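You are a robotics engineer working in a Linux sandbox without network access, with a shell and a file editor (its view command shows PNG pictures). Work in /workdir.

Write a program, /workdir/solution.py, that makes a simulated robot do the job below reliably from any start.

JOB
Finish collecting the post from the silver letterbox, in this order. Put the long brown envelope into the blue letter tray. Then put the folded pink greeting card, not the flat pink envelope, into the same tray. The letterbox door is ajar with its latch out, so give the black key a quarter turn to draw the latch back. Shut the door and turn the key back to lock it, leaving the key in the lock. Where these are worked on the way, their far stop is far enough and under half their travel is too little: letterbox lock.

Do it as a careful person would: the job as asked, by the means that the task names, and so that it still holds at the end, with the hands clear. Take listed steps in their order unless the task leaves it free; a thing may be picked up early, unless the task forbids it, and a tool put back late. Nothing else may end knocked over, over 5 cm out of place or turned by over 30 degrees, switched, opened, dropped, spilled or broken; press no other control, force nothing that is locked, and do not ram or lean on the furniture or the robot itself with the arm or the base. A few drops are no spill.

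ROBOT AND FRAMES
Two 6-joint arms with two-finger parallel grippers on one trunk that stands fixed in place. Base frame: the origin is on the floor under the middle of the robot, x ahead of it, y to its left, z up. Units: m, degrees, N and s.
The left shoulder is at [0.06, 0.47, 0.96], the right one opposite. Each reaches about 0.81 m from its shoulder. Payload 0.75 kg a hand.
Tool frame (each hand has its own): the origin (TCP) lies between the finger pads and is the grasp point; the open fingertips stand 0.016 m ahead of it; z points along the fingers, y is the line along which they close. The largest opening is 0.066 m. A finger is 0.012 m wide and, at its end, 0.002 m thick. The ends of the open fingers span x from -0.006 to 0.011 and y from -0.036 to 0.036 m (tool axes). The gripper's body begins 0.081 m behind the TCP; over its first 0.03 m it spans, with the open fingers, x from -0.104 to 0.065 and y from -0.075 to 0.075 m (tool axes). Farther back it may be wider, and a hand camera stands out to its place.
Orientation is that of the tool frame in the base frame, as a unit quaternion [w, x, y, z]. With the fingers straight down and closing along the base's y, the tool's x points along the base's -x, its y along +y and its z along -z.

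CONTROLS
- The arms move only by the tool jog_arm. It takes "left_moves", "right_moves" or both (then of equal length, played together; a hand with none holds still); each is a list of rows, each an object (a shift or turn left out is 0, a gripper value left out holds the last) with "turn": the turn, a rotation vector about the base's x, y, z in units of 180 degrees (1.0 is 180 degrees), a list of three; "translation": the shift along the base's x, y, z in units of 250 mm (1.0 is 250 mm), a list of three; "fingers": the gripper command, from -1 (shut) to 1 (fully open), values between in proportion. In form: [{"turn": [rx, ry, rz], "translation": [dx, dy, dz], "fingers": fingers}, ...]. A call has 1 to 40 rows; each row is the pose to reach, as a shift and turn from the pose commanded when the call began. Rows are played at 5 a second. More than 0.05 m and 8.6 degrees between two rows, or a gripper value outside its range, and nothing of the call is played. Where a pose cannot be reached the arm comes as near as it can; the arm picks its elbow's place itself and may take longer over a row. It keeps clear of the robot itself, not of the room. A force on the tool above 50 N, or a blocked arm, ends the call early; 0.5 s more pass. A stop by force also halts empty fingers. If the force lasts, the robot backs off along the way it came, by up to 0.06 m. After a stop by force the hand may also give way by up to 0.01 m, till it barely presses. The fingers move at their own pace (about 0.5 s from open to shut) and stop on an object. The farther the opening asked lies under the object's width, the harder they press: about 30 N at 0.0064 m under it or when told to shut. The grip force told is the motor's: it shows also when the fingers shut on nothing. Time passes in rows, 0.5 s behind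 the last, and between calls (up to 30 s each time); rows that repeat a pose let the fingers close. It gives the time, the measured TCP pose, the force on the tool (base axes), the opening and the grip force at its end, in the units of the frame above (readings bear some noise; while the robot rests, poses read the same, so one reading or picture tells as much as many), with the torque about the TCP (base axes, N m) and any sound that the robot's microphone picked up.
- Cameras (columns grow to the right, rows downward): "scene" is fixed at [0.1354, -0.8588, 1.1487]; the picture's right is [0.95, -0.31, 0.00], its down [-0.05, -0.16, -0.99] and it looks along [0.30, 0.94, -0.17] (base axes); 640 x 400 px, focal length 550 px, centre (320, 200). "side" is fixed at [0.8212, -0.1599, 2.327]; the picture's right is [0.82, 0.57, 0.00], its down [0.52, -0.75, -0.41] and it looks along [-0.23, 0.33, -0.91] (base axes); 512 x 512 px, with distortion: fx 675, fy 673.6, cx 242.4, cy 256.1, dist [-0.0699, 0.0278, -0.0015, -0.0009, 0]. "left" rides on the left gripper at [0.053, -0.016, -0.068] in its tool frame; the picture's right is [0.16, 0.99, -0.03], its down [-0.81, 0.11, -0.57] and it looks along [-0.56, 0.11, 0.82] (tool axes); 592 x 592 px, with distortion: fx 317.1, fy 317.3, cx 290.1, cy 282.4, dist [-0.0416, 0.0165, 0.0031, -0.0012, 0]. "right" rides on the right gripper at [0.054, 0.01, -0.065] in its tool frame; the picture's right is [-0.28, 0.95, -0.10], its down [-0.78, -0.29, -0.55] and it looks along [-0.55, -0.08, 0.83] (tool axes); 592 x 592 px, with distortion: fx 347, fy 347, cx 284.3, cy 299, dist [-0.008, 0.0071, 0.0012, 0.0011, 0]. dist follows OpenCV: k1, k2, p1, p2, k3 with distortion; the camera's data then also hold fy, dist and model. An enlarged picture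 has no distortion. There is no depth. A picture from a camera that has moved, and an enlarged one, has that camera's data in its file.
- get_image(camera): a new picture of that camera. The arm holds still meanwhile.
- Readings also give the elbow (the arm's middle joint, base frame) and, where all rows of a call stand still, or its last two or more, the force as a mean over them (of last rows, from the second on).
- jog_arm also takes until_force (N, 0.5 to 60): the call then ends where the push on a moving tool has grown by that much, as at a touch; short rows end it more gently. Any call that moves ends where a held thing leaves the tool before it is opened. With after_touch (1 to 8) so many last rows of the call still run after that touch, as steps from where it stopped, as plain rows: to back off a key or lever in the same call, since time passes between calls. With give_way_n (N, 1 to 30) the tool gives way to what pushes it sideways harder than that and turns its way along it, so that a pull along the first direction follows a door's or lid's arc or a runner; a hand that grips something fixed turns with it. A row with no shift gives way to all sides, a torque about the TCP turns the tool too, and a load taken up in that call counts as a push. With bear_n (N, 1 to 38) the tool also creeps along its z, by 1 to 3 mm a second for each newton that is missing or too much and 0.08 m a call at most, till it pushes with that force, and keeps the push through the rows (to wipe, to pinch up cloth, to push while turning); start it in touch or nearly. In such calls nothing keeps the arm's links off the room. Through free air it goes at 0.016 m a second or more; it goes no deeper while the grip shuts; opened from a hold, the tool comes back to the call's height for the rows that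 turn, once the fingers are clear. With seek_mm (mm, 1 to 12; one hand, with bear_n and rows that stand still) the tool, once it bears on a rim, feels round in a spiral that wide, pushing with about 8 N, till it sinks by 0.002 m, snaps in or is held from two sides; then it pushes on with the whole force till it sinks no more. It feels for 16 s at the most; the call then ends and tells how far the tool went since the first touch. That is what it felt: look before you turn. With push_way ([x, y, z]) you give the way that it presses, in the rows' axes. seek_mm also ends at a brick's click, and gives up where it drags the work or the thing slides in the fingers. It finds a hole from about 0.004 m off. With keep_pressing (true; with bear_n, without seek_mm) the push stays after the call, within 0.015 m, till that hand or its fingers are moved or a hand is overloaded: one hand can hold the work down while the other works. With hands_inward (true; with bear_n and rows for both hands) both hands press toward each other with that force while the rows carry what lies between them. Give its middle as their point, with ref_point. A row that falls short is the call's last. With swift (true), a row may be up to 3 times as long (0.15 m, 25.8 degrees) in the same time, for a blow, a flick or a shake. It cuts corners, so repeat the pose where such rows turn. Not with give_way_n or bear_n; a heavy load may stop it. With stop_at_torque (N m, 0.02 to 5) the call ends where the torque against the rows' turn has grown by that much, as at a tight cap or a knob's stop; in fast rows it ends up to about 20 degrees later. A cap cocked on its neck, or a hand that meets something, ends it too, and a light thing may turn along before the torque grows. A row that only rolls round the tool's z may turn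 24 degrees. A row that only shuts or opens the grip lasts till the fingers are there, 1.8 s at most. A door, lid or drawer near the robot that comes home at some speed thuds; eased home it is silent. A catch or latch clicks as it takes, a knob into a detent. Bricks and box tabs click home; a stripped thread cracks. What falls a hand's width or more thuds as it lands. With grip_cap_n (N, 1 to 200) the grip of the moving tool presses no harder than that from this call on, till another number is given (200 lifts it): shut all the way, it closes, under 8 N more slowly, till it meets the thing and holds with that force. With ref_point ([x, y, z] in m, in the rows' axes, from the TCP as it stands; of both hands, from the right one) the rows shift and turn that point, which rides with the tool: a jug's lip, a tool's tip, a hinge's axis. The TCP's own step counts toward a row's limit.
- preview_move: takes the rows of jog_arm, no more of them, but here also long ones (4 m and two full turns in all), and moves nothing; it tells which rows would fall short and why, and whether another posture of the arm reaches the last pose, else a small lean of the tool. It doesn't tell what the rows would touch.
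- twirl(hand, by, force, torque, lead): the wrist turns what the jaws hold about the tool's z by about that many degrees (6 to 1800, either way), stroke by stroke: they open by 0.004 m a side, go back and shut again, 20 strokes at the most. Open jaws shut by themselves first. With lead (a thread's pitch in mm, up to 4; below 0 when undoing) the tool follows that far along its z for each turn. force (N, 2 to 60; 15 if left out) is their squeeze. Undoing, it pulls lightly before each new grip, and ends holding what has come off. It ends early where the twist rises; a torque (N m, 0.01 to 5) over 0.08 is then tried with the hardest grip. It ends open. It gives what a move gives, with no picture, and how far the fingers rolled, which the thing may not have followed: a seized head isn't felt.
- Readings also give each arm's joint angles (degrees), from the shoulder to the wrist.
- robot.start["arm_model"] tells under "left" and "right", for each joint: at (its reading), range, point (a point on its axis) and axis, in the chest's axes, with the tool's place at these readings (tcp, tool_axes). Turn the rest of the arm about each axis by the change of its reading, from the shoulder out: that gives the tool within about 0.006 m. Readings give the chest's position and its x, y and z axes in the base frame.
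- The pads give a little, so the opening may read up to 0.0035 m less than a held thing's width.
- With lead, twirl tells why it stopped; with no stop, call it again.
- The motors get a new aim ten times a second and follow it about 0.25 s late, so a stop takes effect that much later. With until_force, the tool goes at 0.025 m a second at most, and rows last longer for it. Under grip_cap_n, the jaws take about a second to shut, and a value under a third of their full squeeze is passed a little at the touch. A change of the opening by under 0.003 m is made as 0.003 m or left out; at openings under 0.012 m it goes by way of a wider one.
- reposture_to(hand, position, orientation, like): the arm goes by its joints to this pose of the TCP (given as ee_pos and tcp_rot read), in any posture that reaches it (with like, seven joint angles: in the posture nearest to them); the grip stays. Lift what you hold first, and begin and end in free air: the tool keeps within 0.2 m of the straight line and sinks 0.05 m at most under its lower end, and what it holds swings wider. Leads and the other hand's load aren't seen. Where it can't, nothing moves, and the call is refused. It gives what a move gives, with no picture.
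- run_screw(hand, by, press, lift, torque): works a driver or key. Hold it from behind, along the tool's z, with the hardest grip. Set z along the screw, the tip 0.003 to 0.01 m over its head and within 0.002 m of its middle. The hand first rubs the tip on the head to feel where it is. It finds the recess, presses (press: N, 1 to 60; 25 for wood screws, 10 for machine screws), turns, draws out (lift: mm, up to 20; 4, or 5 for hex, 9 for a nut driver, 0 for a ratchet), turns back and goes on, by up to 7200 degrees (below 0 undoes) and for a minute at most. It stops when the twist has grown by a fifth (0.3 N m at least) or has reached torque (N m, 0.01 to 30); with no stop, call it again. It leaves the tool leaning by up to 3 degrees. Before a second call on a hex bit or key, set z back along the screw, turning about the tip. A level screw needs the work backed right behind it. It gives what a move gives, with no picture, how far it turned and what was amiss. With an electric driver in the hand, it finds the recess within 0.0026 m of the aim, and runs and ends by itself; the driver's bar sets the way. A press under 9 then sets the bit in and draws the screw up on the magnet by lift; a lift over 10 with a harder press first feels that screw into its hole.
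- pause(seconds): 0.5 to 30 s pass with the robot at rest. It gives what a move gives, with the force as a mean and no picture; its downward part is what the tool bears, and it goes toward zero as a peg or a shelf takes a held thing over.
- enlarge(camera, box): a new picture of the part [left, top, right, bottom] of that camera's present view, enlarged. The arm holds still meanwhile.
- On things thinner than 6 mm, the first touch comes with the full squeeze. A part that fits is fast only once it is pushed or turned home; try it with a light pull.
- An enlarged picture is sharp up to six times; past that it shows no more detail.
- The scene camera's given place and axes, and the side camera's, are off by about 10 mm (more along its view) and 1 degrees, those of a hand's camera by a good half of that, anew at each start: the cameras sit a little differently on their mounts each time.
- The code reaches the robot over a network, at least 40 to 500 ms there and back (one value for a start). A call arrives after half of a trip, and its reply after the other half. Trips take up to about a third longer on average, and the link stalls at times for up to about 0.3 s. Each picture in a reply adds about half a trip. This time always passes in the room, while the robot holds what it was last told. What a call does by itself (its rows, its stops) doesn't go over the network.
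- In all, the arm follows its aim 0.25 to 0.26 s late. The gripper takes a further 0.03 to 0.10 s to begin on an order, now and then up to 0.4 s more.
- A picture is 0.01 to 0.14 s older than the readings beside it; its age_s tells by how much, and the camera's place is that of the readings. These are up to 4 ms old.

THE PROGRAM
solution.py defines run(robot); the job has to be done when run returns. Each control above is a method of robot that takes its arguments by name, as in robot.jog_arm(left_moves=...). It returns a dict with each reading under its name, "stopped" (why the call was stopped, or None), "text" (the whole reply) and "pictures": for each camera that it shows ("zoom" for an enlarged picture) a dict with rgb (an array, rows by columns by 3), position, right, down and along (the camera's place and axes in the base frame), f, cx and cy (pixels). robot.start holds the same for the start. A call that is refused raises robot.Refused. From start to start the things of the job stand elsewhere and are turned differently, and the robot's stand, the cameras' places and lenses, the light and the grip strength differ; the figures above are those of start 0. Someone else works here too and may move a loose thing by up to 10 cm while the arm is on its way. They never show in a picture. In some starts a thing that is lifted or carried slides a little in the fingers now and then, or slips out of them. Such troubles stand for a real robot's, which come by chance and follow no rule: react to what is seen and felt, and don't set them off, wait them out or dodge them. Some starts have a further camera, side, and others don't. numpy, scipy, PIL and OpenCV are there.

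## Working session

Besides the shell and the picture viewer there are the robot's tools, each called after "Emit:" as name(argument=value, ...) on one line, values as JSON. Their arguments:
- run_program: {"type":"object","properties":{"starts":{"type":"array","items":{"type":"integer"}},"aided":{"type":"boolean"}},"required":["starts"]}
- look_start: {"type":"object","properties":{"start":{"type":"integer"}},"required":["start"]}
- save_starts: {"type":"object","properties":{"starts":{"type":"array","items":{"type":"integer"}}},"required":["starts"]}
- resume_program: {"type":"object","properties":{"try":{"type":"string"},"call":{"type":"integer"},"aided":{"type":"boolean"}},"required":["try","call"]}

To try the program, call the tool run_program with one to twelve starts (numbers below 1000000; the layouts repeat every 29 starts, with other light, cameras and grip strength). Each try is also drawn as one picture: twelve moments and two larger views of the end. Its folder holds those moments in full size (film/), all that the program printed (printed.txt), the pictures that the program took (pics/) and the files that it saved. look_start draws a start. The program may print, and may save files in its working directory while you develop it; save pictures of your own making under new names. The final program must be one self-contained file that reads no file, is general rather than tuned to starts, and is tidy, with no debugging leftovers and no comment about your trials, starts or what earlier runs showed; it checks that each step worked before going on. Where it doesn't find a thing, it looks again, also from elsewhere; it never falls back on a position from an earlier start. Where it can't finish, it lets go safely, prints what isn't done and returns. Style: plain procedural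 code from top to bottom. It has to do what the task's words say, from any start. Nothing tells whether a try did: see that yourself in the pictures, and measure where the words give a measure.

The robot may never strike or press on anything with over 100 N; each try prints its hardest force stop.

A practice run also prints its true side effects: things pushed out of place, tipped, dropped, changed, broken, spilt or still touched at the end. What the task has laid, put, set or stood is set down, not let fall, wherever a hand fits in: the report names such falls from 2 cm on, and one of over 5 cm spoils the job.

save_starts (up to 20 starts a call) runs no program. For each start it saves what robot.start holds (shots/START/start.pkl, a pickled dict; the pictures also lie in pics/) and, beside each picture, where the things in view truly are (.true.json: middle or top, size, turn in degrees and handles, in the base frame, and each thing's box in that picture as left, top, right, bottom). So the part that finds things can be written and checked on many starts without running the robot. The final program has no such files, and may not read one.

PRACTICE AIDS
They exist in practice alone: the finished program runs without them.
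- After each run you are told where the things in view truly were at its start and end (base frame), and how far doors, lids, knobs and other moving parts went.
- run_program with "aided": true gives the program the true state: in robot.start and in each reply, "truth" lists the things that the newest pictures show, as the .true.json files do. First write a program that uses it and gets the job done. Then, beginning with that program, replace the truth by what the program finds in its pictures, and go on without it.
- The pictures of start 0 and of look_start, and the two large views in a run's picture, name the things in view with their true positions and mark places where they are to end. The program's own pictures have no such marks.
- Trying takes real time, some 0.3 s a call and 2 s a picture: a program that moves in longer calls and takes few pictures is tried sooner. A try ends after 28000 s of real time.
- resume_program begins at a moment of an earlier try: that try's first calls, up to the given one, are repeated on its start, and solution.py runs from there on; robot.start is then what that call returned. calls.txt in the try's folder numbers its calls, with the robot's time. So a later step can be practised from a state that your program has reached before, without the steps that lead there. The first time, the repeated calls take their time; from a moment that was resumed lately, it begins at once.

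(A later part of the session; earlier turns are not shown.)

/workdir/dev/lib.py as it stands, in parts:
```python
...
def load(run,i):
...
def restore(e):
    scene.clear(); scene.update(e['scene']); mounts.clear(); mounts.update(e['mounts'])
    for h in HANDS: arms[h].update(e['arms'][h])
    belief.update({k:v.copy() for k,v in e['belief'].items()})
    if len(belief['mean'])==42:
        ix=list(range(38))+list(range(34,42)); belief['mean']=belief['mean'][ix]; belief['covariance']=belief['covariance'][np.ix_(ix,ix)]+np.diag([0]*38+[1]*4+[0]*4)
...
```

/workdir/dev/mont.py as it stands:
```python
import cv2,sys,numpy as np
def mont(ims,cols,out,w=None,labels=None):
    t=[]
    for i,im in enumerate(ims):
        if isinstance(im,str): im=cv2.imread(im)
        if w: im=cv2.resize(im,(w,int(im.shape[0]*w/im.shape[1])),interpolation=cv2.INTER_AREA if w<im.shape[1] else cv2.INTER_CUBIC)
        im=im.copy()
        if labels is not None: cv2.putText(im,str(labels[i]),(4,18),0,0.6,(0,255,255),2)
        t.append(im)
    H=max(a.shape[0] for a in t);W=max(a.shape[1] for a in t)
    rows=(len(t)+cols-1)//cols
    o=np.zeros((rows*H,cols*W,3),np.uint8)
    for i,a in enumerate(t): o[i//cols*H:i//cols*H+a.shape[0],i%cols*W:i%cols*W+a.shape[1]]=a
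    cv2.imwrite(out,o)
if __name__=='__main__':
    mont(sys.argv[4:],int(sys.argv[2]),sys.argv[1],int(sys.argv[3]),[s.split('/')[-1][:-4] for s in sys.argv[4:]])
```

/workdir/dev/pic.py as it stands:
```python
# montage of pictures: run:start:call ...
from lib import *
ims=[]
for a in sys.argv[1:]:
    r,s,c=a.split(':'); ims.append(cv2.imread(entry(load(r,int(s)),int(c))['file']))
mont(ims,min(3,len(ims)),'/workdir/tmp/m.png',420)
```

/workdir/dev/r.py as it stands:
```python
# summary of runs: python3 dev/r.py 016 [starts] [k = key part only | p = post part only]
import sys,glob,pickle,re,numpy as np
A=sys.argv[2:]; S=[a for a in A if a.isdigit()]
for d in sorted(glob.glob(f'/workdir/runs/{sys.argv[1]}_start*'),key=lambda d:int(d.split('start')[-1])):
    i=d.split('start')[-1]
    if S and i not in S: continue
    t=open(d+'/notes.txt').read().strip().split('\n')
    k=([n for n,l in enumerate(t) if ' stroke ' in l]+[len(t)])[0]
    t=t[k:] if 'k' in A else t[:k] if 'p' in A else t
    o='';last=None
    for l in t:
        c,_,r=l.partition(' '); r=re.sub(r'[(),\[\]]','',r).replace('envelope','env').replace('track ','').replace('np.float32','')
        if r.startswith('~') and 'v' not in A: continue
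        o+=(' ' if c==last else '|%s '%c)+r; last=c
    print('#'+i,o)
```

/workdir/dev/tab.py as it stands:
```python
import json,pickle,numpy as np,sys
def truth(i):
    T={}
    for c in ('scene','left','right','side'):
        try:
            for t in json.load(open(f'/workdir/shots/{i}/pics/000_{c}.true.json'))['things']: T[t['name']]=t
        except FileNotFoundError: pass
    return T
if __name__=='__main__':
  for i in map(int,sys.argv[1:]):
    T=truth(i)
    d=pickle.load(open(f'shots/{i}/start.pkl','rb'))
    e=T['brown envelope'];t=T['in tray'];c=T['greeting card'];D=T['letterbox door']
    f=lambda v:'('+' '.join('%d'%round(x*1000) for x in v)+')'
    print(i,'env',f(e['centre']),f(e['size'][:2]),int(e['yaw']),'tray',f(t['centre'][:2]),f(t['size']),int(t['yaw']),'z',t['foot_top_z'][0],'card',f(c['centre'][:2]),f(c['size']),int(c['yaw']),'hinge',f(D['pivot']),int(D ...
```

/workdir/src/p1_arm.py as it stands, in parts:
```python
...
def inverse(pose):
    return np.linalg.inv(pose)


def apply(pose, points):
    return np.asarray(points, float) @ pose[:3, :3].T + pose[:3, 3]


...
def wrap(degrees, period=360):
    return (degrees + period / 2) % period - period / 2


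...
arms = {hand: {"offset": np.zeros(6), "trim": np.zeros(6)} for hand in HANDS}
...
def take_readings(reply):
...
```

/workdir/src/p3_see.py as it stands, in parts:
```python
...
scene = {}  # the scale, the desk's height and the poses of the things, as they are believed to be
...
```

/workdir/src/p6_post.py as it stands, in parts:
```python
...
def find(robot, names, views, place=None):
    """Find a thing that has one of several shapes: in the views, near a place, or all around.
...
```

Emit:
run_program(starts=[5030,5031,5032,5033,5034,5035,5036,5037,5038,5039,5040,5041], aided=true)

```text
start 5030: the program ran to its end; ended at 291 s after 125 calls; force stops 0; side effects: none; picture: runs/058_start5030/film.png
truly, at the start (base frame, m): brown envelope middle [0.636, 0.046, 0.986], turned -89.0 degrees; in tray middle [0.453, 0.402, 0.732], turned 167.0 degrees; greeting card middle [0.251, -0.246, 0.773], turned -144.0 degrees; letterbox lock middle [0.527, -0.038, 0.84], turned to 0.0 degrees (shut 0.0, open 90.0); letterbox door middle [0.548, 0.024, 0.835], turned to 25.0 degrees (shut 0.0, open 112.0); black key middle [0.516, -0.025, 0.839], turned -24.0 degrees
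truly, at the end (base frame, m): brown envelope middle [0.448, 0.353, 0.705], turned -103.0 degrees; in tray middle [0.453, 0.402, 0.732], turned 167.0 degrees; greeting card middle [0.436, 0.395, 0.733], turned -28.0 degrees; letterbox lock middle [0.603, -0.048, 0.84], turned to 0.1 degrees (shut 0.0, open 90.0); letterbox door middle [0.59, 0.017, 0.835], turned to 0.2 degrees (shut 0.0, open 112.0)
truly, parts that move: letterbox lock turns from 0 (shut) to 90 (open) degrees: 0 at the start, 0 to 90 on the way, 0.1 at the end; letterbox door turns from 0 (shut) to 112 (open) degrees: 25 at the start, -0 to 25 on the way, 0.2 at the end

start 5031: the program ran to its end; ended at 272 s after 116 calls; force stops 0; side effects: none; picture: runs/058_start5031/film.png
truly, at the start (base frame, m): brown envelope middle [0.622, 0.107, 0.967], turned -85.0 degrees; in tray middle [0.454, 0.379, 0.716], turned -21.0 degrees; greeting card middle [0.312, -0.049, 0.756], turned -119.0 degrees; letterbox lock middle [0.521, 0.016, 0.822], turned to 0.0 degrees (shut 0.0, open 90.0); letterbox door middle [0.537, 0.079, 0.817], turned to 25.0 degrees (shut 0.0, open 112.0); black key middle [0.51, 0.028, 0.822], turned -20.0 degrees
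truly, at the end (base frame, m): brown envelope middle [0.459, 0.384, 0.689], turned 69.0 degrees; in tray middle [0.454, 0.379, 0.716], turned -21.0 degrees; greeting card middle [0.456, 0.395, 0.716], turned -13.0 degrees; letterbox lock middle [0.6, 0.01, 0.822], turned to 0.1 degrees (shut 0.0, open 90.0); letterbox door middle [0.582, 0.073, 0.817], turned to 0.2 degrees (shut 0.0, open 112.0)
truly, parts that move: letterbox lock turns from 0 (shut) to 90 (open) degrees: 0 at the start, 0 to 90 on the way, 0.1 at the end; letterbox door turns from 0 (shut) to 112 (open) degrees: 25 at the start, -0 to 25 on the way, 0.2 at the end

start 5032: the program ran to its end; ended at 306 s after 123 calls; force stops 0; side effects: none; picture: runs/058_start5032/film.png
truly, at the start (base frame, m): brown envelope middle [0.622, -0.025, 0.935], turned -94.0 degrees; in tray middle [0.609, 0.284, 0.692], turned 17.0 degrees; greeting card middle [0.394, -0.35, 0.731], turned -87.0 degrees; letterbox lock middle [0.512, -0.096, 0.795], turned to 0.0 degrees (shut 0.0, open 90.0); letterbox door middle [0.536, -0.038, 0.79], turned to 25.0 degrees (shut 0.0, open 112.0); black key middle [0.502, -0.082, 0.795], turned -29.0 degrees; letterbox middle [0.611, -0.051, 0.798], turned -94.0 degrees
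truly, at the end (base frame, m): brown envelope middle [0.617, 0.255, 0.666], turned -73.0 degrees; in tray middle [0.609, 0.284, 0.692], turned 17.0 degrees; greeting card middle [0.629, 0.255, 0.692], turned -146.0 degrees; letterbox lock middle [0.582, -0.106, 0.795], turned to 0.0 degrees (shut 0.0, open 90.0); letterbox door middle [0.574, -0.044, 0.79], turned to 0.0 degrees (shut 0.0, open 112.0)
truly, parts that move: letterbox lock turns from 0 (shut) to 90 (open) degrees: 0 at the start, 0 to 89.5 on the way, 0 at the end; letterbox door turns from 0 (shut) to 112 (open) degrees: 25 at the start, -0 to 25 on the way, 0 at the end; letter scale tare button slides from 0 (shut) to 2 (open) mm: -0 at the start, -0 to -0 on the way, -0 at the end

start 5033: the program ran to its end; ended at 301 s after 111 calls; force stops 0; side effects: none; picture: runs/058_start5033/film.png
truly, at the start (base frame, m): brown envelope middle [0.462, 0.457, 0.961], turned -47.0 degrees; in tray middle [0.18, 0.657, 0.712], turned -161.0 degrees; greeting card middle [0.444, 0.121, 0.751], turned -46.0 degrees; letterbox door middle [0.412, 0.383, 0.812], turned to 25.0 degrees (shut 0.0, open 112.0); letterbox middle [0.474, 0.43, 0.82], turned -47.0 degrees; black key middle [0.421, 0.327, 0.817], turned 18.0 degrees
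truly, at the end (base frame, m): brown envelope middle [0.179, 0.683, 0.685], turned -105.0 degrees; in tray middle [0.18, 0.657, 0.712], turned -161.0 degrees; greeting card middle [0.193, 0.656, 0.712], turned -145.0 degrees; letterbox lock middle [0.496, 0.361, 0.817], turned to 0.1 degrees (shut 0.0, open 90.0); letterbox door middle [0.446, 0.403, 0.812], turned to 0.0 degrees (shut 0.0, open 112.0)
truly, parts that move: letterbox door turns from 0 (shut) to 112 (open) degrees: 25 at the start, -0 to 25 on the way, 0 at the end; letterbox lock turns from 0 (shut) to 90 (open) degrees: 0 at the start, 0 to 90 on the way, 0.1 at the end

start 5034: the program ran to its end; ended at 252 s after 95 calls; force stops 0; side effects: none; picture: runs/058_start5034/film.png
truly, at the start (base frame, m): brown envelope middle [0.65, 0.167, 1.058], turned -85.0 degrees; in tray middle [0.621, 0.439, 0.784], turned -103.0 degrees; greeting card middle [0.349, -0.098, 0.829], turned -117.0 degrees; letterbox lock middle [0.541, 0.066, 0.9], turned to 0.0 degrees (shut 0.0, open 90.0); letterbox door middle [0.558, 0.135, 0.895], turned to 25.0 degrees (shut 0.0, open 112.0); black key middle [0.528, 0.079, 0.9], turned -20.0 degrees; letterbox middle [0.643, 0.134, 0.904], turned -85.0 degrees
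truly, at the end (base frame, m): brown envelope middle [0.677, 0.451, 0.755], turned -14.0 degrees; in tray middle [0.621, 0.44, 0.784], turned -103.0 degrees; greeting card middle [0.638, 0.424, 0.785], turned 73.0 degrees; letterbox lock middle [0.613, 0.065, 0.9], turned to 0.0 degrees (shut 0.0, open 90.0); letterbox door middle [0.596, 0.134, 0.895], turned to -0.0 degrees (shut 0.0, open 112.0)
truly, parts that move: letterbox lock turns from 0 (shut) to 90 (open) degrees: 0 at the start, 0 to 90 on the way, 0 at the end; letterbox door turns from 0 (shut) to 112 (open) degrees: 25 at the start, -0 to 25 on the way, -0 at the end

start 5035: the program ran to its end; ended at 212 s after 100 calls; force stops 0; side effects: none; picture: runs/058_start5035/film.png
truly, at the start (base frame, m): brown envelope middle [0.653, 0.058, 1.048], turned -95.0 degrees; in tray middle [0.438, 0.385, 0.778], turned 84.0 degrees; greeting card middle [0.347, -0.135, 0.821], turned 101.0 degrees; letterbox lock middle [0.528, -0.021, 0.892], turned to 0.0 degrees (shut 0.0, open 90.0); letterbox door middle [0.557, 0.043, 0.887], turned to 25.0 degrees (shut 0.0, open 112.0); black key middle [0.518, -0.005, 0.892], turned -30.0 degrees
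truly, at the end (base frame, m): brown envelope middle [0.48, 0.379, 0.748], turned -6.0 degrees; in tray middle [0.438, 0.385, 0.778], turned 84.0 degrees; greeting card middle [0.455, 0.378, 0.778], turned -117.0 degrees; letterbox lock middle [0.599, -0.04, 0.892], turned to 0.1 degrees (shut 0.0, open 90.0); letterbox door middle [0.594, 0.03, 0.887], turned to 0.2 degrees (shut 0.0, open 112.0)
truly, parts that move: letterbox lock turns from 0 (shut) to 90 (open) degrees: 0 at the start, 0 to 90 on the way, 0.1 at the end; letterbox door turns from 0 (shut) to 112 (open) degrees: 25 at the start, -0 to 25 on the way, 0.2 at the end; cabinet door turns from 0 (shut) to 115 (open) degrees: 0 at the start, 0 to 0 on the way, 0 at the end

start 5036: the program ran to its end; ended at 289 s after 136 calls; force stops 0; side effects: none; picture: runs/058_start5036/film.png
truly, at the start (base frame, m): brown envelope middle [0.631, 0.071, 0.963], turned -86.0 degrees; in tray middle [0.523, 0.375, 0.713], turned -86.0 degrees; greeting card middle [0.409, -0.135, 0.753], turned 83.0 degrees; letterbox lock middle [0.529, -0.018, 0.819], turned to 0.0 degrees (shut 0.0, open 90.0); letterbox door middle [0.545, 0.044, 0.814], turned to 25.0 degrees (shut 0.0, open 112.0); black key middle [0.517, -0.006, 0.819], turned -21.0 degrees
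truly, at the end (base frame, m): brown envelope middle [0.571, 0.376, 0.686], turned 3.0 degrees; in tray middle [0.523, 0.375, 0.713], turned -86.0 degrees; greeting card middle [0.531, 0.371, 0.713], turned -96.0 degrees; letterbox lock middle [0.612, -0.018, 0.819], turned to 0.1 degrees (shut 0.0, open 90.0); letterbox door middle [0.591, 0.043, 0.814], turned to 0.2 degrees (shut 0.0, open 112.0)
truly, parts that move: letterbox lock turns from 0 (shut) to 90 (open) degrees: 0 at the start, 0 to 90 on the way, 0.1 at the end; letterbox door turns from 0 (shut) to 112 (open) degrees: 25 at the start, -0 to 25 on the way, 0.2 at the end

start 5037: the program ran to its end; ended at 229 s after 103 calls; force stops 0; side effects: none; picture: runs/058_start5037/film.png
truly, at the start (base frame, m): brown envelope middle [0.455, 0.5, 0.986], turned -43.0 degrees; in tray middle [0.181, 0.651, 0.732], turned -55.0 degrees; greeting card middle [0.426, 0.215, 0.773], turned -37.0 degrees; letterbox lock middle [0.44, 0.363, 0.84], turned to 0.0 degrees (shut 0.0, open 90.0); letterbox door middle [0.41, 0.421, 0.835], turned to 25.0 degrees (shut 0.0, open 112.0); black key middle [0.423, 0.365, 0.84], turned 22.0 degrees; letterbox middle [0.469, 0.473, 0.843], turned -43.0 degrees
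truly, at the end (base frame, m): brown envelope middle [0.168, 0.641, 0.705], turned -130.0 degrees; in tray middle [0.181, 0.651, 0.732], turned -55.0 degrees; greeting card middle [0.156, 0.636, 0.733], turned -46.0 degrees; letterbox lock middle [0.503, 0.401, 0.84], turned to 0.1 degrees (shut 0.0, open 90.0); letterbox door middle [0.448, 0.437, 0.835], turned to 0.1 degrees (shut 0.0, open 112.0); letterbox middle [0.475, 0.471, 0.843], turned -38.0 degrees; black key middle [0.487, 0.394, 0.84], turned 54.0 degrees
truly, parts that move: letterbox lock turns from 0 (shut) to 90 (open) degrees: 0 at the start, 0 to 90 on the way, 0.1 at the end; letterbox door turns from 0 (shut) to 112 (open) degrees: 25 at the start, -0 to 25 on the way, 0.1 at the end

start 5038: the program ran to its end; ended at 272 s after 125 calls; force stops 0; side effects: none; picture: runs/058_start5038/film.png
truly, at the start (base frame, m): brown envelope middle [0.637, -0.042, 0.94], turned -94.0 degrees; in tray middle [0.528, 0.304, 0.701], turned 33.0 degrees; greeting card middle [0.39, -0.176, 0.739], turned -9.0 degrees; letterbox lock middle [0.528, -0.112, 0.802], turned to 0.0 degrees (shut 0.0, open 90.0); letterbox door middle [0.552, -0.055, 0.798], turned to 25.0 degrees (shut 0.0, open 112.0); black key middle [0.519, -0.098, 0.802], turned -29.0 degrees
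truly, at the end (base frame, m): brown envelope middle [0.555, 0.28, 0.675], turned -38.0 degrees; in tray middle [0.528, 0.304, 0.701], turned 33.0 degrees; greeting card middle [0.518, 0.27, 0.701], turned -1.0 degrees; letterbox lock middle [0.595, -0.13, 0.802], turned to 0.0 degrees (shut 0.0, open 90.0); letterbox door middle [0.59, -0.069, 0.798], turned to 0.0 degrees (shut 0.0, open 112.0)
truly, parts that move: letterbox lock turns from 0 (shut) to 90 (open) degrees: 0 at the start, 0 to 90 on the way, 0 at the end; letterbox door turns from 0 (shut) to 112 (open) degrees: 25 at the start, -0 to 25 on the way, 0 at the end

start 5039: the program ran to its end; ended at 255 s after 104 calls; force stops 0; side effects: none; picture: runs/058_start5039/film.png
truly, at the start (base frame, m): brown envelope middle [0.684, -0.396, 1.074], turned -96.0 degrees; in tray middle [0.562, -0.038, 0.799], turned -47.0 degrees; greeting card middle [0.424, -0.786, 0.844], turned -17.0 degrees; letterbox lock middle [0.556, -0.474, 0.916], turned to 0.0 degrees (shut 0.0, open 90.0); letterbox door middle [0.586, -0.41, 0.91], turned to 25.0 degrees (shut 0.0, open 112.0); black key middle [0.546, -0.459, 0.915], turned -31.0 degrees
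truly, at the end (base frame, m): brown envelope middle [0.574, -0.028, 0.77], turned 16.0 degrees; in tray middle [0.562, -0.038, 0.799], turned -47.0 degrees; greeting card middle [0.564, -0.017, 0.8], turned -25.0 degrees; letterbox lock middle [0.632, -0.498, 0.916], turned to 0.1 degrees (shut 0.0, open 90.0); letterbox door middle [0.628, -0.427, 0.91], turned to 0.0 degrees (shut 0.0, open 112.0); black key middle [0.615, -0.489, 0.915], turned -3.0 degrees
truly, parts that move: letterbox lock turns from 0 (shut) to 90 (open) degrees: 0 at the start, 0 to 90 on the way, 0.1 at the end; letterbox door turns from 0 (shut) to 112 (open) degrees: 25 at the start, -0 to 25 on the way, 0 at the end; letter scale tare button slides from 0 (shut) to 2 (open) mm: -0 at the start, -0 to -0 on the way, -0 at the end

start 5040: the program ran to its end; ended at 243 s after 98 calls; force stops 0; side effects: none; picture: runs/058_start5040/film.png
truly, at the start (base frame, m): brown envelope middle [0.667, 0.157, 1.08], turned -89.0 degrees; in tray middle [0.421, 0.373, 0.801], turned 6.0 degrees; greeting card middle [0.302, -0.191, 0.846], turned 77.0 degrees; letterbox lock middle [0.548, 0.061, 0.919], turned to 0.0 degrees (shut 0.0, open 90.0); letterbox door middle [0.57, 0.13, 0.914], turned to 25.0 degrees (shut 0.0, open 112.0); black key middle [0.536, 0.076, 0.919], turned -24.0 degrees
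truly, at the end (base frame, m): brown envelope middle [0.419, 0.344, 0.771], turned -98.0 degrees; in tray middle [0.421, 0.373, 0.801], turned 6.0 degrees; greeting card middle [0.444, 0.328, 0.801], turned 70.0 degrees; letterbox lock middle [0.624, 0.049, 0.919], turned to 0.0 degrees (shut 0.0, open 90.0); letterbox door middle [0.613, 0.121, 0.914], turned to 0.2 degrees (shut 0.0, open 112.0)
truly, parts that move: letterbox lock turns from 0 (shut) to 90 (open) degrees: 0 at the start, 0 to 90 on the way, 0 at the end; letterbox door turns from 0 (shut) to 112 (open) degrees: 25 at the start, -0 to 25 on the way, 0.2 at the end

start 5041: the program ran to its end; ended at 308 s after 149 calls; force stops 0; side effects: greeting card on the floor; picture: runs/058_start5041/film.png
truly, at the start (base frame, m): brown envelope middle [0.664, -0.078, 0.95], turned -92.0 degrees; in tray middle [0.525, 0.284, 0.706], turned 85.0 degrees; greeting card middle [0.304, -0.286, 0.745], turned 95.0 degrees; letterbox lock middle [0.555, -0.154, 0.809], turned to 0.0 degrees (shut 0.0, open 90.0); letterbox door middle [0.578, -0.095, 0.805], turned to 25.0 degrees (shut 0.0, open 112.0); black key middle [0.546, -0.14, 0.809], turned -27.0 degrees; letterbox middle [0.653, -0.104, 0.812], turned -92.0 degrees
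truly, at the end (base frame, m): brown envelope middle [0.557, 0.276, 0.679], turned -7.0 degrees; in tray middle [0.525, 0.284, 0.706], turned 85.0 degrees; letterbox lock middle [0.555, -0.154, 0.809], turned to 0.0 degrees (shut 0.0, open 90.0); letterbox door middle [0.578, -0.095, 0.805], turned to 25.0 degrees (shut 0.0, open 112.0)
truly, parts that move: letterbox lock turns from 0 (shut) to 90 (open) degrees: 0 at the start, 0 to 0 on the way, 0 at the end; letterbox door turns from 0 (shut) to 112 (open) degrees: 25 at the start, 25 to 25 on the way, 25 at the end; cabinet door turns from 0 (shut) to 115 (open) degrees: 0 at the start, 0 to 0 on the way, 0 at the end; top drawer slides from 0 (shut) to 357 (open) mm: 0 at the start, 0 to 0 on the way, 0 at the end
Not done: the card isn't in the tray, and the letterbox isn't locked
```

```bash
cd /workdir && python3 dev/g.py 058
```

```text
5030/13  12El 25chi47 29chi53 35Cr 56Cl 84K 96A 107K | box 8mm +5 -8,-1 t3
5031/14  12El 30Cl 58K 77K 101K 112KEY 12 11 L0.0 D0.2 | box 9mm +5 -2,0 t2
5032/15  12El 30Cr 51Cl 73P 87K 105K | box 9mm +6 -2,0 t2
5033/16  14El 39Cl 59P 71K 85A 93K | box 4mm +1 -2,0 t2
5034/17  12El 31Cl 64K 80K | box 5mm +2 -2,0 t2
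5035/18  12El 31Cl 58K 81K | box 1mm +4 -3,0 t2
5036/19  12El 30Cl 64K 79P 93K 122K | box 13mm +8 -2,0 t2
5037/20  14El 32Cl 52P 65K 84K | box 6mm +5 -3,0 t2
5038/21  12El 31Cr 53Cl 74P 89K 107K | box 6mm +3 -2,0 t2
5039/22  12Er 35Cr 61K 86K | box 5mm +3 -3,-1 t2
5040/23  12El 30Cl 57K 79K | box 3mm +2 -3,0 t2
5041/24  12El 30Cr 80Cl 114Fr 117?f END the card isn't in the tray, and the letterbox isn't locked L0.0 D25.0 -2,0 t2 | box 0mm +0 -2,0 t2
```

```bash
cd /workdir; python3 dev/r.py 058 5041 p | cut -c700-5500; cat dev/j.py
```

```text
hows 2980 lay 261.6|47 heard: thud|51 group |53 group |55 group |57 group 'c' 'ri' 0.57|60 group 'c' 'ri' 0.57|62 group 'c' 'ri' 0.57|64 group 'c' 'ri' 0.57|66 group 'c' 'ri' 0.57|68 group 'c' 'ri' 0.57|70 group 'c' 'ri' 0.57|72 group 'c' 'ri' 0.57|74 group 'c' 'ri' 0.57|76 group 'c' 'ri' 0.57|78 group 'c' 'ri' 0.57|80 group 'c' 'ri' 0.57 chi9 pick card left 0 inf|85 group |87 group |89 group |91 group |93 group |95 group |97 group |99 group 'f' 'ri' 0.6|102 group 'f' 'ri' 0.6|104 group 'f' 'ri' 0.6|106 group 'f' 'ri' 0.6|108 group 'f' 'ri' 0.6|110 group 'f' 'ri' 0.6|112 group 'f' 'ri' 0.6|114 group 'f' 'ri' 0.6 chi5 pick fallen card right 44 9.4|117 fallen card 0.27 0.27 -8 0 -1 0 0 0 look fallen card 0.27 -8 0 -1 0 0 0|121 group |123 group |125 group |127 group |129 group |131 group |133 group |135 group |137 group |139 group |141 group |143 group |146 tray 0.99 0.99 -7 0 6 0 0 0 chi9 in tray 0.0 0.0|148 tray 0.99 0.99 -6 -4 -3 1 -1 0 chi9 in tray 0.0 0.0|149 END the card isn't in the tray and the letterbox isn't locked L0.0 D25.0 -20 t2
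# joints per call: python3 dev/j.py run start from to [thing]
from lib import *
np.set_printoptions(precision=0)
L=load(*sys.argv[1:3]); C=[e for e in L if e['kind']!='note']
for e,nx in zip(C,C[1:]+C[-1:]):
    if int(sys.argv[3])<=e['call']<=int(sys.argv[4]) and e['kind'] in('jog_arm','reposture_to'):
        h=e['args'].get('hand') or list(e['args'])[0].split('_')[0]; take_readings(e['reply']); a=arms[h]
        t=[{k:e['all'][n][k] for k in ('centre','yaw','tilt','now') if k in e['all'][n]} for n in e['all'] for w in sys.argv[5:] if n.endswith(w)]
        print(e['call'],e['kind'][:3],h[0],e['args'].get(h+'_moves'),a['joints'],'aim',nx['arms'][h].get('aim'),a['pose'][:3,3]*1000,a['opening'],*[list(x.values()) for x in t])
```

View /workdir/runs/058_start5041/film.png

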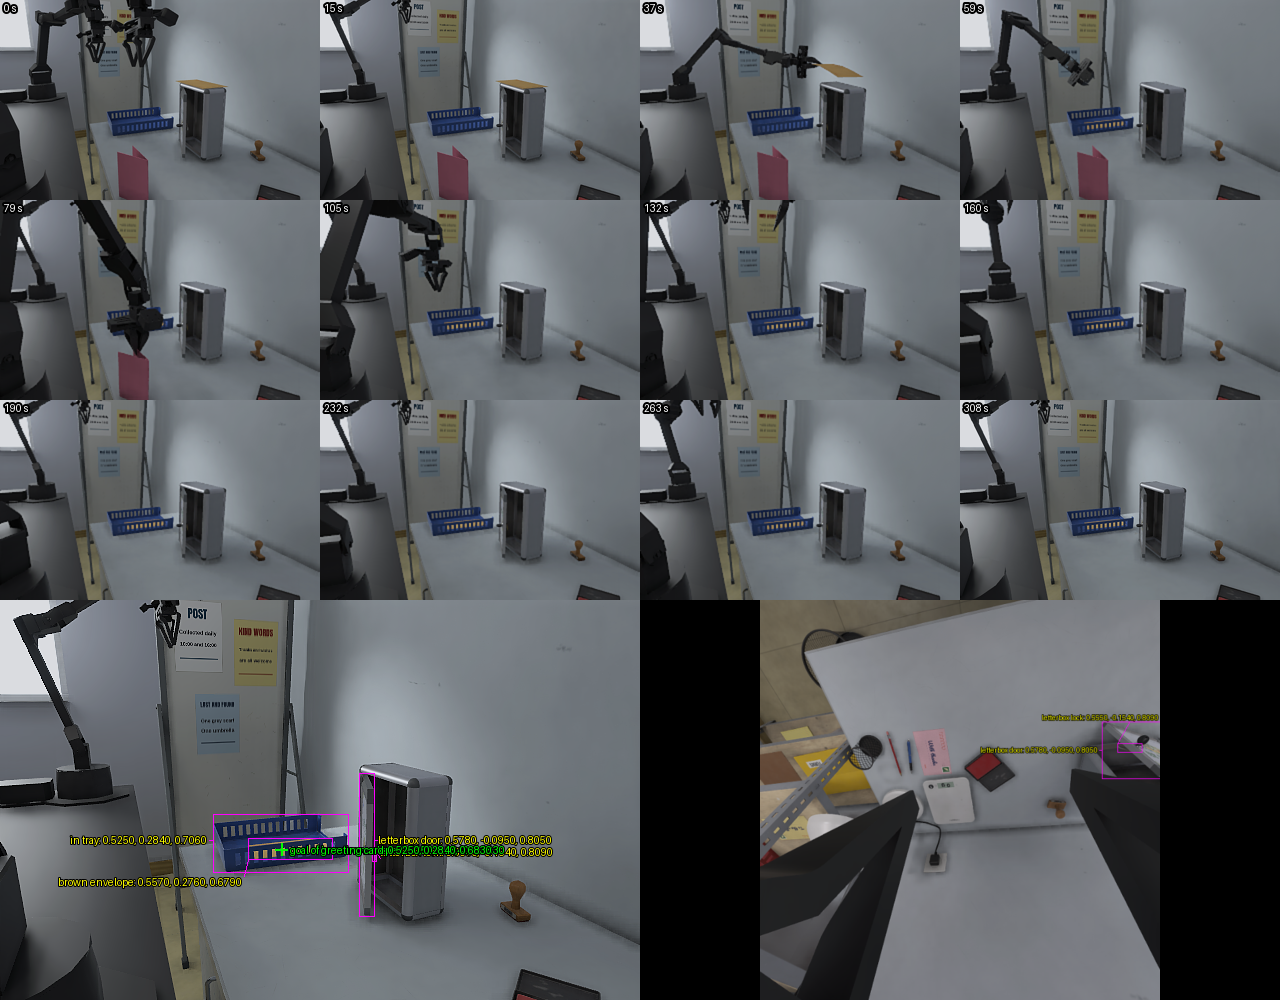

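```bash
cd /workdir && python3 dev/j.py 058 5041 41 49 card; cat dev/a16.py; python3 dev/pic.py 058:5041:3 058:5041:8 058:5041:50 058:5041:29 058:5041:32 058:5041:42
```

```text
42 jog r 40 [ 52. -15.  63.   2.  71. -58.] aim [ 52. -15.  62.   2.  71. -58.] [ 286. -170. 1369.] 0.0006 [[0.325, -0.11, 1.335], -56.0, 51]
43 jog r 26 [  58.   34.   69.    2.   76. -135.] aim [  58.   34.   69.    2.   76. -135.] [326. -31. 909.] 0.0006 [[0.316, -0.017, 0.837], 12.0, 7]
44 jog r 5 [  58.   39.   75.    2.   65. -135.] aim [  58.   38.   75.    2.   65. -135.] [326. -30. 839.] 0.0006 [[0.316, -0.016, 0.767], 13.0, 7]
45 jog r 4 [  58.   41.   76.    2.   62. -135.] aim [  58.   40.   76.    2.   62. -135.] [326. -29. 816.] 0.0006 [[0.316, -0.024, 0.747], 9.0, 17]
46 jog r 3 [  58.   41.   76.    2.   62. -135.] aim [  58.   39.   75.    2.   62. -136.] [325. -30. 816.] 0.0296 [[0.311, -0.021, 0.749], 11.0, 20]
47 jog r 10 [  58.   32.   62.    2.   84. -135.] aim [  58.   30.   62.    2.   84. -135.] [328. -30. 957.] 0.0296 [[0.258, 0.208, 0.046], -172.0, 90]
48 jog r 20 [ 44.  20.  42.   9. 116.  -8.] aim [ 44.  18.  40.  10. 117.  -8.] [ 348. -153. 1169.] 0.0656 [[0.258, 0.208, 0.046], -172.0, 90]
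from lib import *
# orthophotos of the desk in the box frame, from the side camera
ims=[];lab=[]
for i in range(29):
    W,s,desk=true_world(i); S=start(i); v=make_view(S['pictures']['side'],'side')
    yy,xx=np.meshgrid(np.linspace(0.55,-0.85,350),np.linspace(0.35,-0.55,225))
    P=apply(W['envelope'],np.stack([xx*s,yy*s,0*xx-0.28*s],-1))
    im=np.uint8(sample(bgr(v),project(v,P)))
    for h in HANDS:
        p=apply(inverse(W['envelope']),SHOULDER[h])/s; cv2.circle(im,(int((0.55-p[1])*250),int((0.35-p[0])*250)),5,(0,255,0),-1)
    ims.append(im); lab.append(str(i))
mont(ims,5,'tmp/m.png',380,lab)Traceback (most recent call last):
  File "/workdir/dev/pic.py", line 5, in <module>
    r,s,c=a.split(':'); ims.append(cv2.imread(entry(load(r,int(s)),int(c))['file']))
                                              ~~~~~~~~~~~~~~~~~~~~~~~~~~~~^^^^^^^^
KeyError: 'file'
```

View /workdir/tmp/m.png

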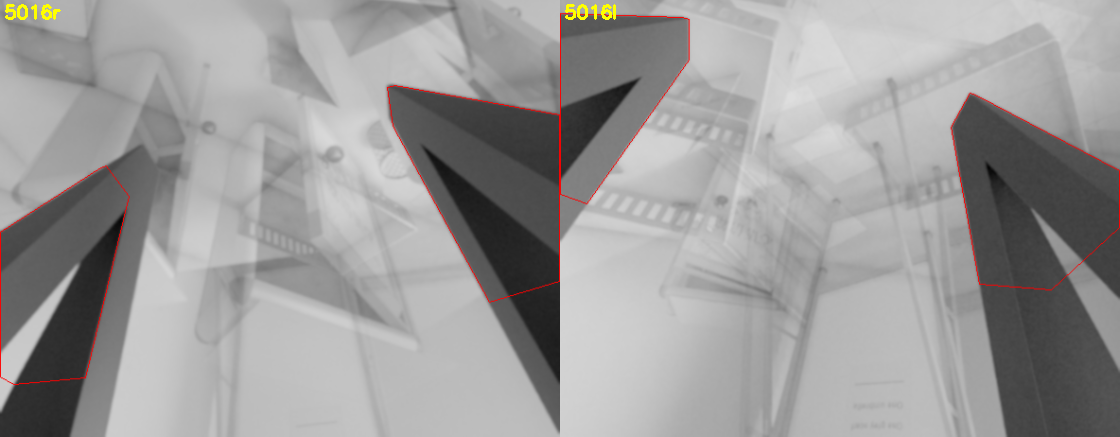

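```bash
cd /workdir && cat > dev/a51.py <<'E'
# relay set-downs of the card: python3 dev/a51.py RUN...
from lib import *
np.set_printoptions(precision=0)
for run in sys.argv[1:]:
  for d in sorted(glob.glob(f'/workdir/runs/{run}_start*')):
    i=int(d.split('start')[-1]); L=load(run,i); C=[e for e in L if e['kind']=='jog_arm']
    if not any('greeting card' in e.get('truth',{}) for e in L): continue
    picks=[e for e in L if e['kind']=='note' and e['text'].startswith('pick card')]
    for n in [e for e in L if e['kind']=='note' and e['text'].startswith('lay') and float(e['text'].split()[1])>8 and picks and e['call']>picks[0]['call']]:
        pk=[p for p in picks if p['call']<n['call']][-1]; h=pk['text'].split()[2]; g=int(pk['text'].split()[3])
        S=[e for e in C if e['call']>pk['call'] and h+'_moves' in e['args']]
        w=np.array([e['reply'][h+'_grip_width'] for e in S]); a=np.argmax(w<.003); b=a+np.argmax(w[a:]>.02)
        def T(e): t=e['all']['greeting card']; return t
        def P(e): restore(S[b]); take_readings(e['reply']); return arms[h]['pose'].copy()
        z0=T(S[0])['centre'][2]; restore(S[b]); box=scene['box']; s=scene['scale']
        print(run,'%d/%d'%(i,i%29),'g',g,'tilt',[T(S[k])['tilt'] for k in (a,a+2,b-2,b-1,b,b+1)],'dz',np.array([T(S[k])['centre'][2]-z0 for k in (a,b-2,b-1,b)])*1000,
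          'tool dz %.0f'%(1000*(P(S[b-1])[2,3]-P(S[a])[2,3])),'last',(P(S[b-1])[:3,3]-P(S[b-2])[:3,3])*1000,'from',apply(inverse(box),T(S[0])['centre'])[:2]/s*100,'to',apply(inverse(box),T(S[b-1])['centre'])[:2]/s*100,'turn %.0f'%wrap(T(S[b-1])['yaw']-T(S[0])['yaw']))
E
python3 dev/a51.py 048 049 051 056 057 058 | sed 's/\. / /g; s/\.\]/]/g; s/  */ /g'; python3 dev/a16.py
```

```text
048 303/13 g 7 tilt [3, 2, 5, 5, 1, 1] dz [ 0 27 3 0] tool dz 6 last [ -0 -0 -26] from [-37 -26] to [-33 -1] turn 7
048 305/15 g 6 tilt [1, 15, 1, 1, 1, 1] dz [ 0 32 8 0] tool dz 7 last [ 1 1 -24] from [-19 -33] to [-30 1] turn 98
049 311/21 g 7 tilt [0, 10, 1, 1, 0, 0] dz [ 0 31 5 0] tool dz 6 last [ -0 -0 -26] from [-23 -12] to [-36 8] turn 19
049 314/24 g 6 tilt [5, 28, 10, 45, 26, 90] dz [ 0 9 -4 4] tool dz 0 last [ 2 3 -21] from [-36 -19] to [-37 9] turn 58
049 315/25 g 30 tilt [3, 16, 1, 1, 1, 1] dz [ 1 33 7 0] tool dz 5 last [ -1 1 -26] from [-23 -17] to [-38 18] turn 148
049 316/26 g 31 tilt [4, 33, 1, 1, 1, 1] dz [ 1 31 5 1] tool dz 4 last [ -1 0 -26] from [-26 -7] to [-37 12] turn -46
051 4003/1 g 6 tilt [4, 9, 6, 6, 2, 2] dz [ 0 18 3 0] tool dz 9 last [ 0 4 -17] from [-23 -15] to [-31 7] turn 168
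051 5000/12 g 31 tilt [3, 2, 1, 1, 1, 1] dz [ 0 28 3 0] tool dz 4 last [ -0 0 -25] from [ -8 -26] to [-24 -1] turn 63
051 5001/13 g 30 tilt [1, 52, 2, 2, 1, 1] dz [ 0 26 1 0] tool dz 1 last [ -0 -1 -25] from [-36 -26] to [-33 -1] turn 9
051 5003/15 g 6 tilt [1, 15, 1, 1, 1, 1] dz [ 0 31 5 0] tool dz 4 last [ -0 -0 -26] from [-20 -33] to [-30 0] turn 98
051 5009/21 g 7 tilt [0, 9, 1, 1, 1, 1] dz [ 0 31 7 0] tool dz 9 last [ 0 1 -24] from [-23 -13] to [-37 7] turn -11
056 4003/1 g 6 tilt [3, 1, 4, 3, 1, 1] dz [ 0 27 2 0] tool dz 6 last [ 1 -0 -25] from [-23 -15] to [-31 6] turn 171
056 5012/24 g 6 tilt [5, 1, 1, 9, 1, 1] dz [ 0 18 0 0] tool dz 1 last [ 4 -2 -19] from [-37 -20] to [-37 6] turn -12
056 5013/25 g 30 tilt [3, 2, 2, 2, 1, 1] dz [ 1 31 7 1] tool dz 6 last [ -0 0 -24] from [-24 -16] to [-37 17] turn 117
056 5014/26 g 31 tilt [4, 1, 1, 1, 1, 1] dz [ 1 29 4 1] tool dz 3 last [ -0 0 -25] from [-26 -6] to [-36 13] turn -16
057 5021/4 g 7 tilt [1, 3, 2, 3, 1, 1] dz [ 0 27 1 0] tool dz 7 last [ 0 1 -26] from [-17 -25] to [-31 -6] turn 90
057 5022/5 g 7 tilt [2, 0, 4, 4, 0, 0] dz [ 0 29 5 0] tool dz 9 last [ 1 0 -25] from [-17 -22] to [-37 -5] turn 7
057 5025/8 g 6 tilt [0, 1, 1, 1, 1, 1] dz [ 0 25 0 0] tool dz 1 last [ 2 -1 -25] from [-25 -36] to [-32 -1] turn -39
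057 5026/9 g 7 tilt [0, 0, 1, 1, 1, 1] dz [ 0 32 6 0] tool dz 8 last [ -1 -1 -25] from [-21 -16] to [-32 -1] turn -103
057 5029/12 g 31 tilt [2, 2, 1, 1, 1, 1] dz [ 0 28 2 0] tool dz 2 last [ -1 -1 -26] from [ -8 -25] to [-24 -1] turn 63
058 5030/13 g 7 tilt [2, 1, 1, 1, 1, 1] dz [ 0 31 6 0] tool dz 6 last [ -0 0 -25] from [-37 -26] to [-32 -1] turn 10
058 5032/15 g 6 tilt [1, 12, 13, 33, 2, 2] dz [ 0 18 2 0] tool dz 3 last [ 1 1 -23] from [-20 -33] to [-29 2] turn 101
058 5038/21 g 7 tilt [1, 0, 1, 1, 1, 1] dz [ 0 31 5 0] tool dz 7 last [ 0 0 -26] from [-24 -12] to [-36 8] turn 20
058 5041/24 g 7 tilt [2, 1, 7, 17, 20, 90] dz [ 0 22 2 4] tool dz 6 last [ -0 1 -23] from [-35 -20] to [-35 7] turn -86
```

View /workdir/tmp/m.png

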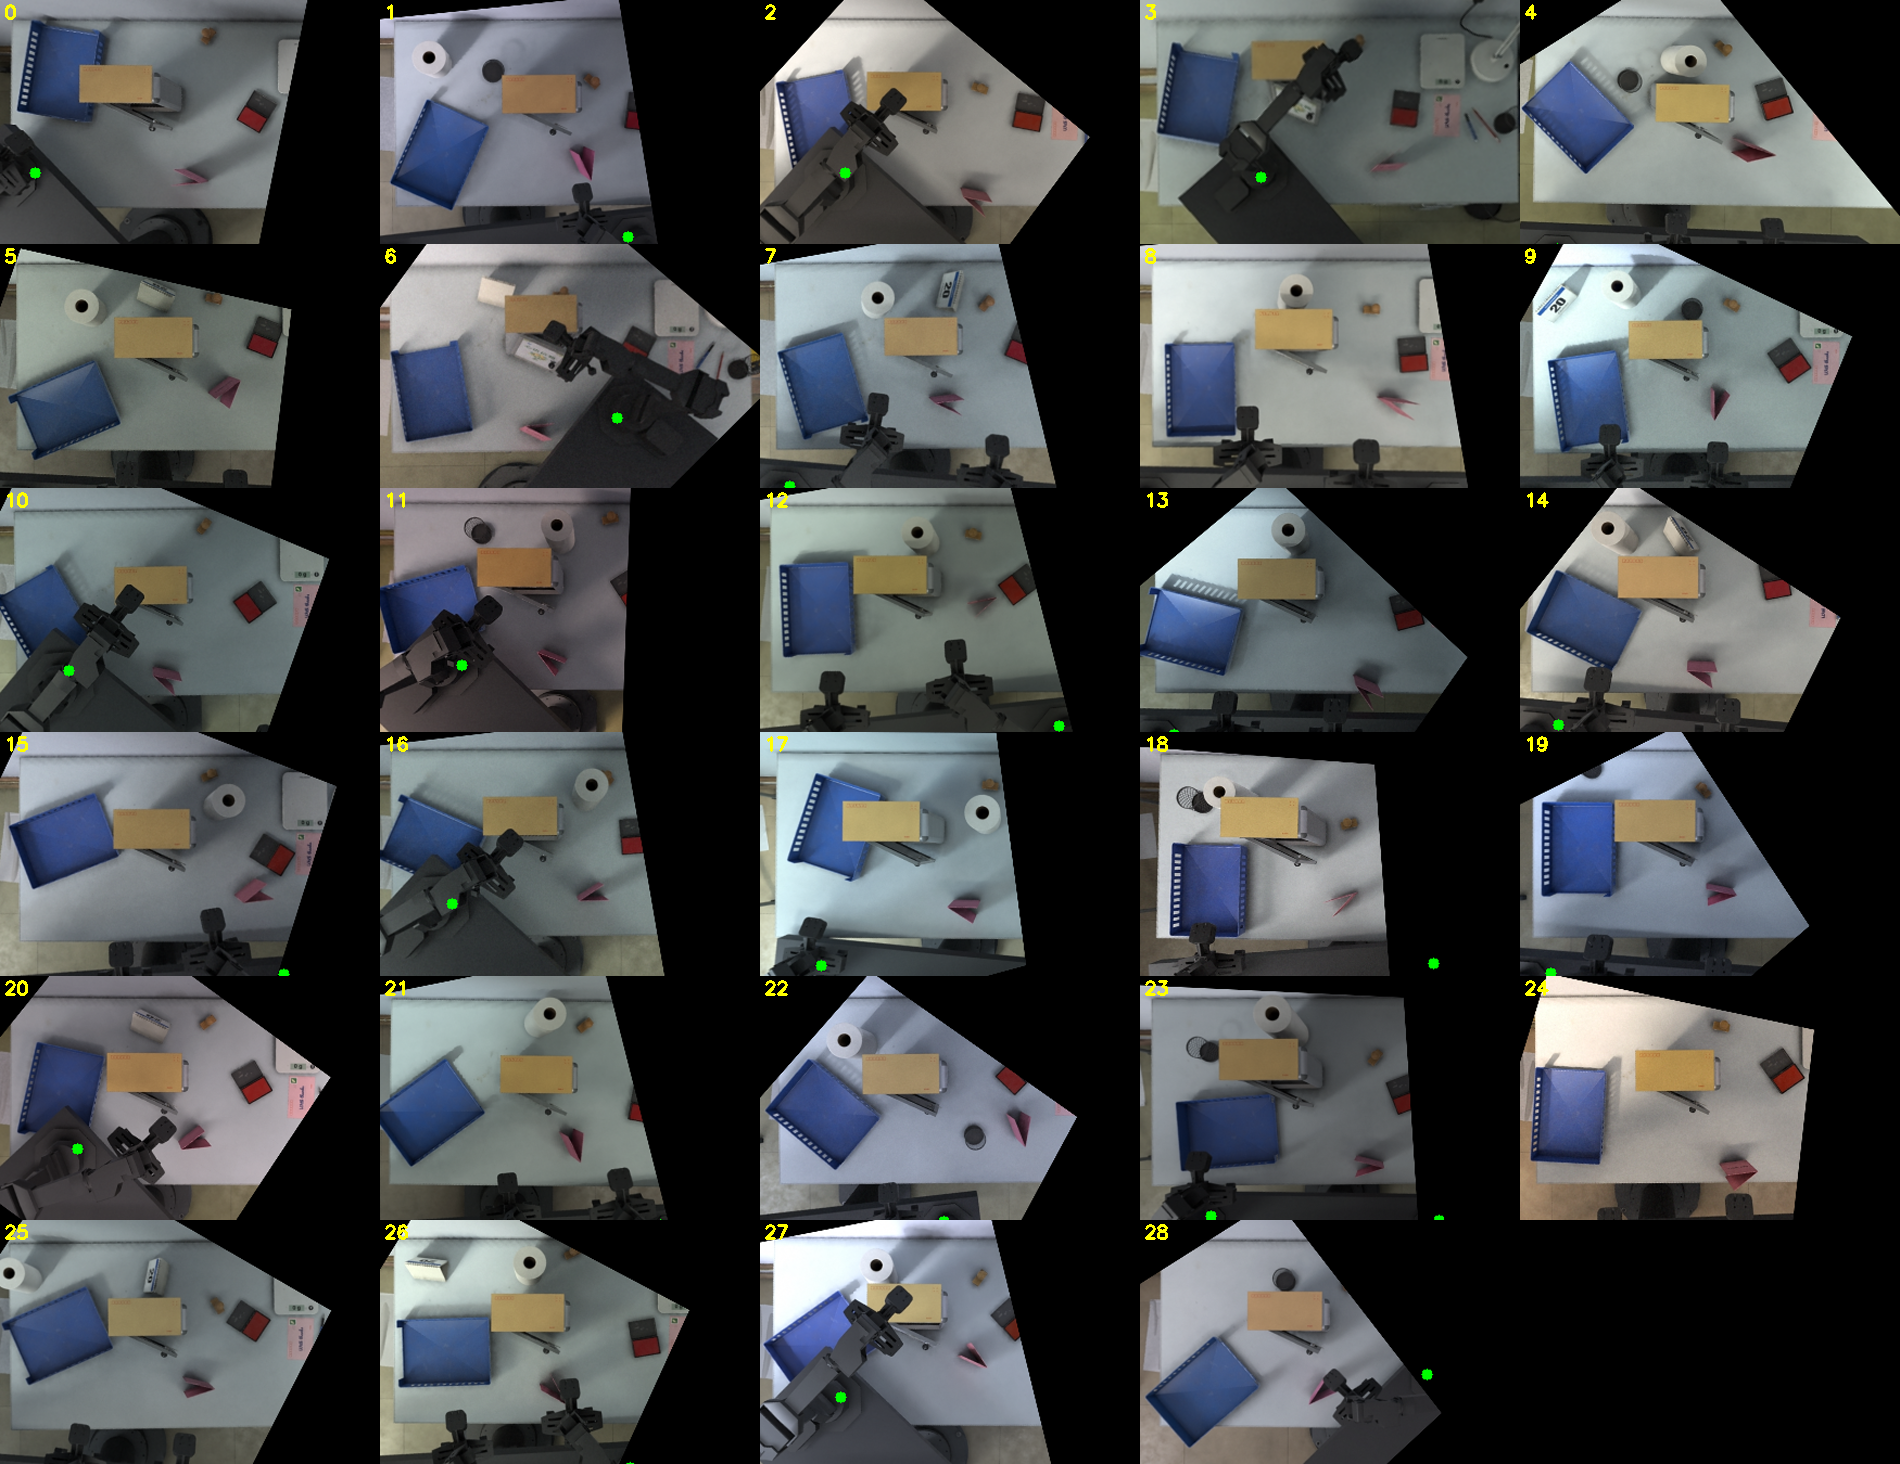

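```bash
cd /workdir; cat dev/a17.py; cat > dev/a52.py <<'E'
# top score of the group that each find() ended with
import glob,re
o=[]
for f in sorted(glob.glob('/workdir/runs/0[45]*_start*/notes.txt')):
    L=open(f).read().split('\n')
    for a,b in zip(L,L[1:]):
        if 'group' in a and 'chi' in b:
            s=[float(x) for x in re.findall(r'[01]\.\d+',a.split('group')[1])]; o.append((s[0],len(s),f.split('/')[3],re.findall(r"'(\w)'",a)[0]))
print(len(o),sorted(o)[:10],[x for x in o if x[1]<2])
E
python3 dev/a52.py
```

```text
from lib import *
from multiprocessing import Pool
def one(i):
    scene.clear(); s=set_true(i); out=[]
    for n in ('envelope','card'):
        p=plan_picking(n); l=plan_laying(p['hand'],n,p['grip']); o='%4.1f %s%2d'%(p['cost'],p['hand'][0],p['grip'])
        r=plan_relay(p['hand'],n,p['grip']) if l['cost']>RELAY_COST+1 else l
        if r['cost']<l['cost']-1: o+=' relay %.1f (%.0f)'%(r['cost'],l['cost'])
        else:
            t=l['poses'][2]; o+=' lay %.1f h%.0f p%.0f f%.0f a%.0f'%(l['cost'],1000*(apply(t,PADS)[2]-scene['desk']),np.degrees(-np.arcsin(t[2,2])),1000*gaps(t,FINGER_BALLS,obstacles(p['hand'],without=(n,))),1000*arm_gaps(p['hand'],l['joints'][2],obstacles(p['hand'],without=(n,))))
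        out.append('%-34s|'%o); scene.pop(n)
    return '%2d '%i+' '.join(out)
if __name__=='__main__':
    print('\n'.join(Pool(2).map(one,list(map(int,sys.argv[1:])) or range(29))))
420 [(0.57, 1, '058_start5041', 'c'), (0.6, 1, '058_start5041', 'f'), (0.82, 2, '055_start5015', 'c'), (0.82, 2, '055_start5015', 'c'), (0.82, 2, '055_start5015', 'c'), (0.83, 2, '055_start5015', 'c'), (0.83, 2, '055_start5015', 'c'), (0.83, 2, '057_start5020', 't'), (0.84, 2, '055_start5015', 'c'), (0.84, 2, '055_start5015', 'c')] [(0.57, 1, '058_start5041', 'c'), (0.6, 1, '058_start5041', 'f')]
```

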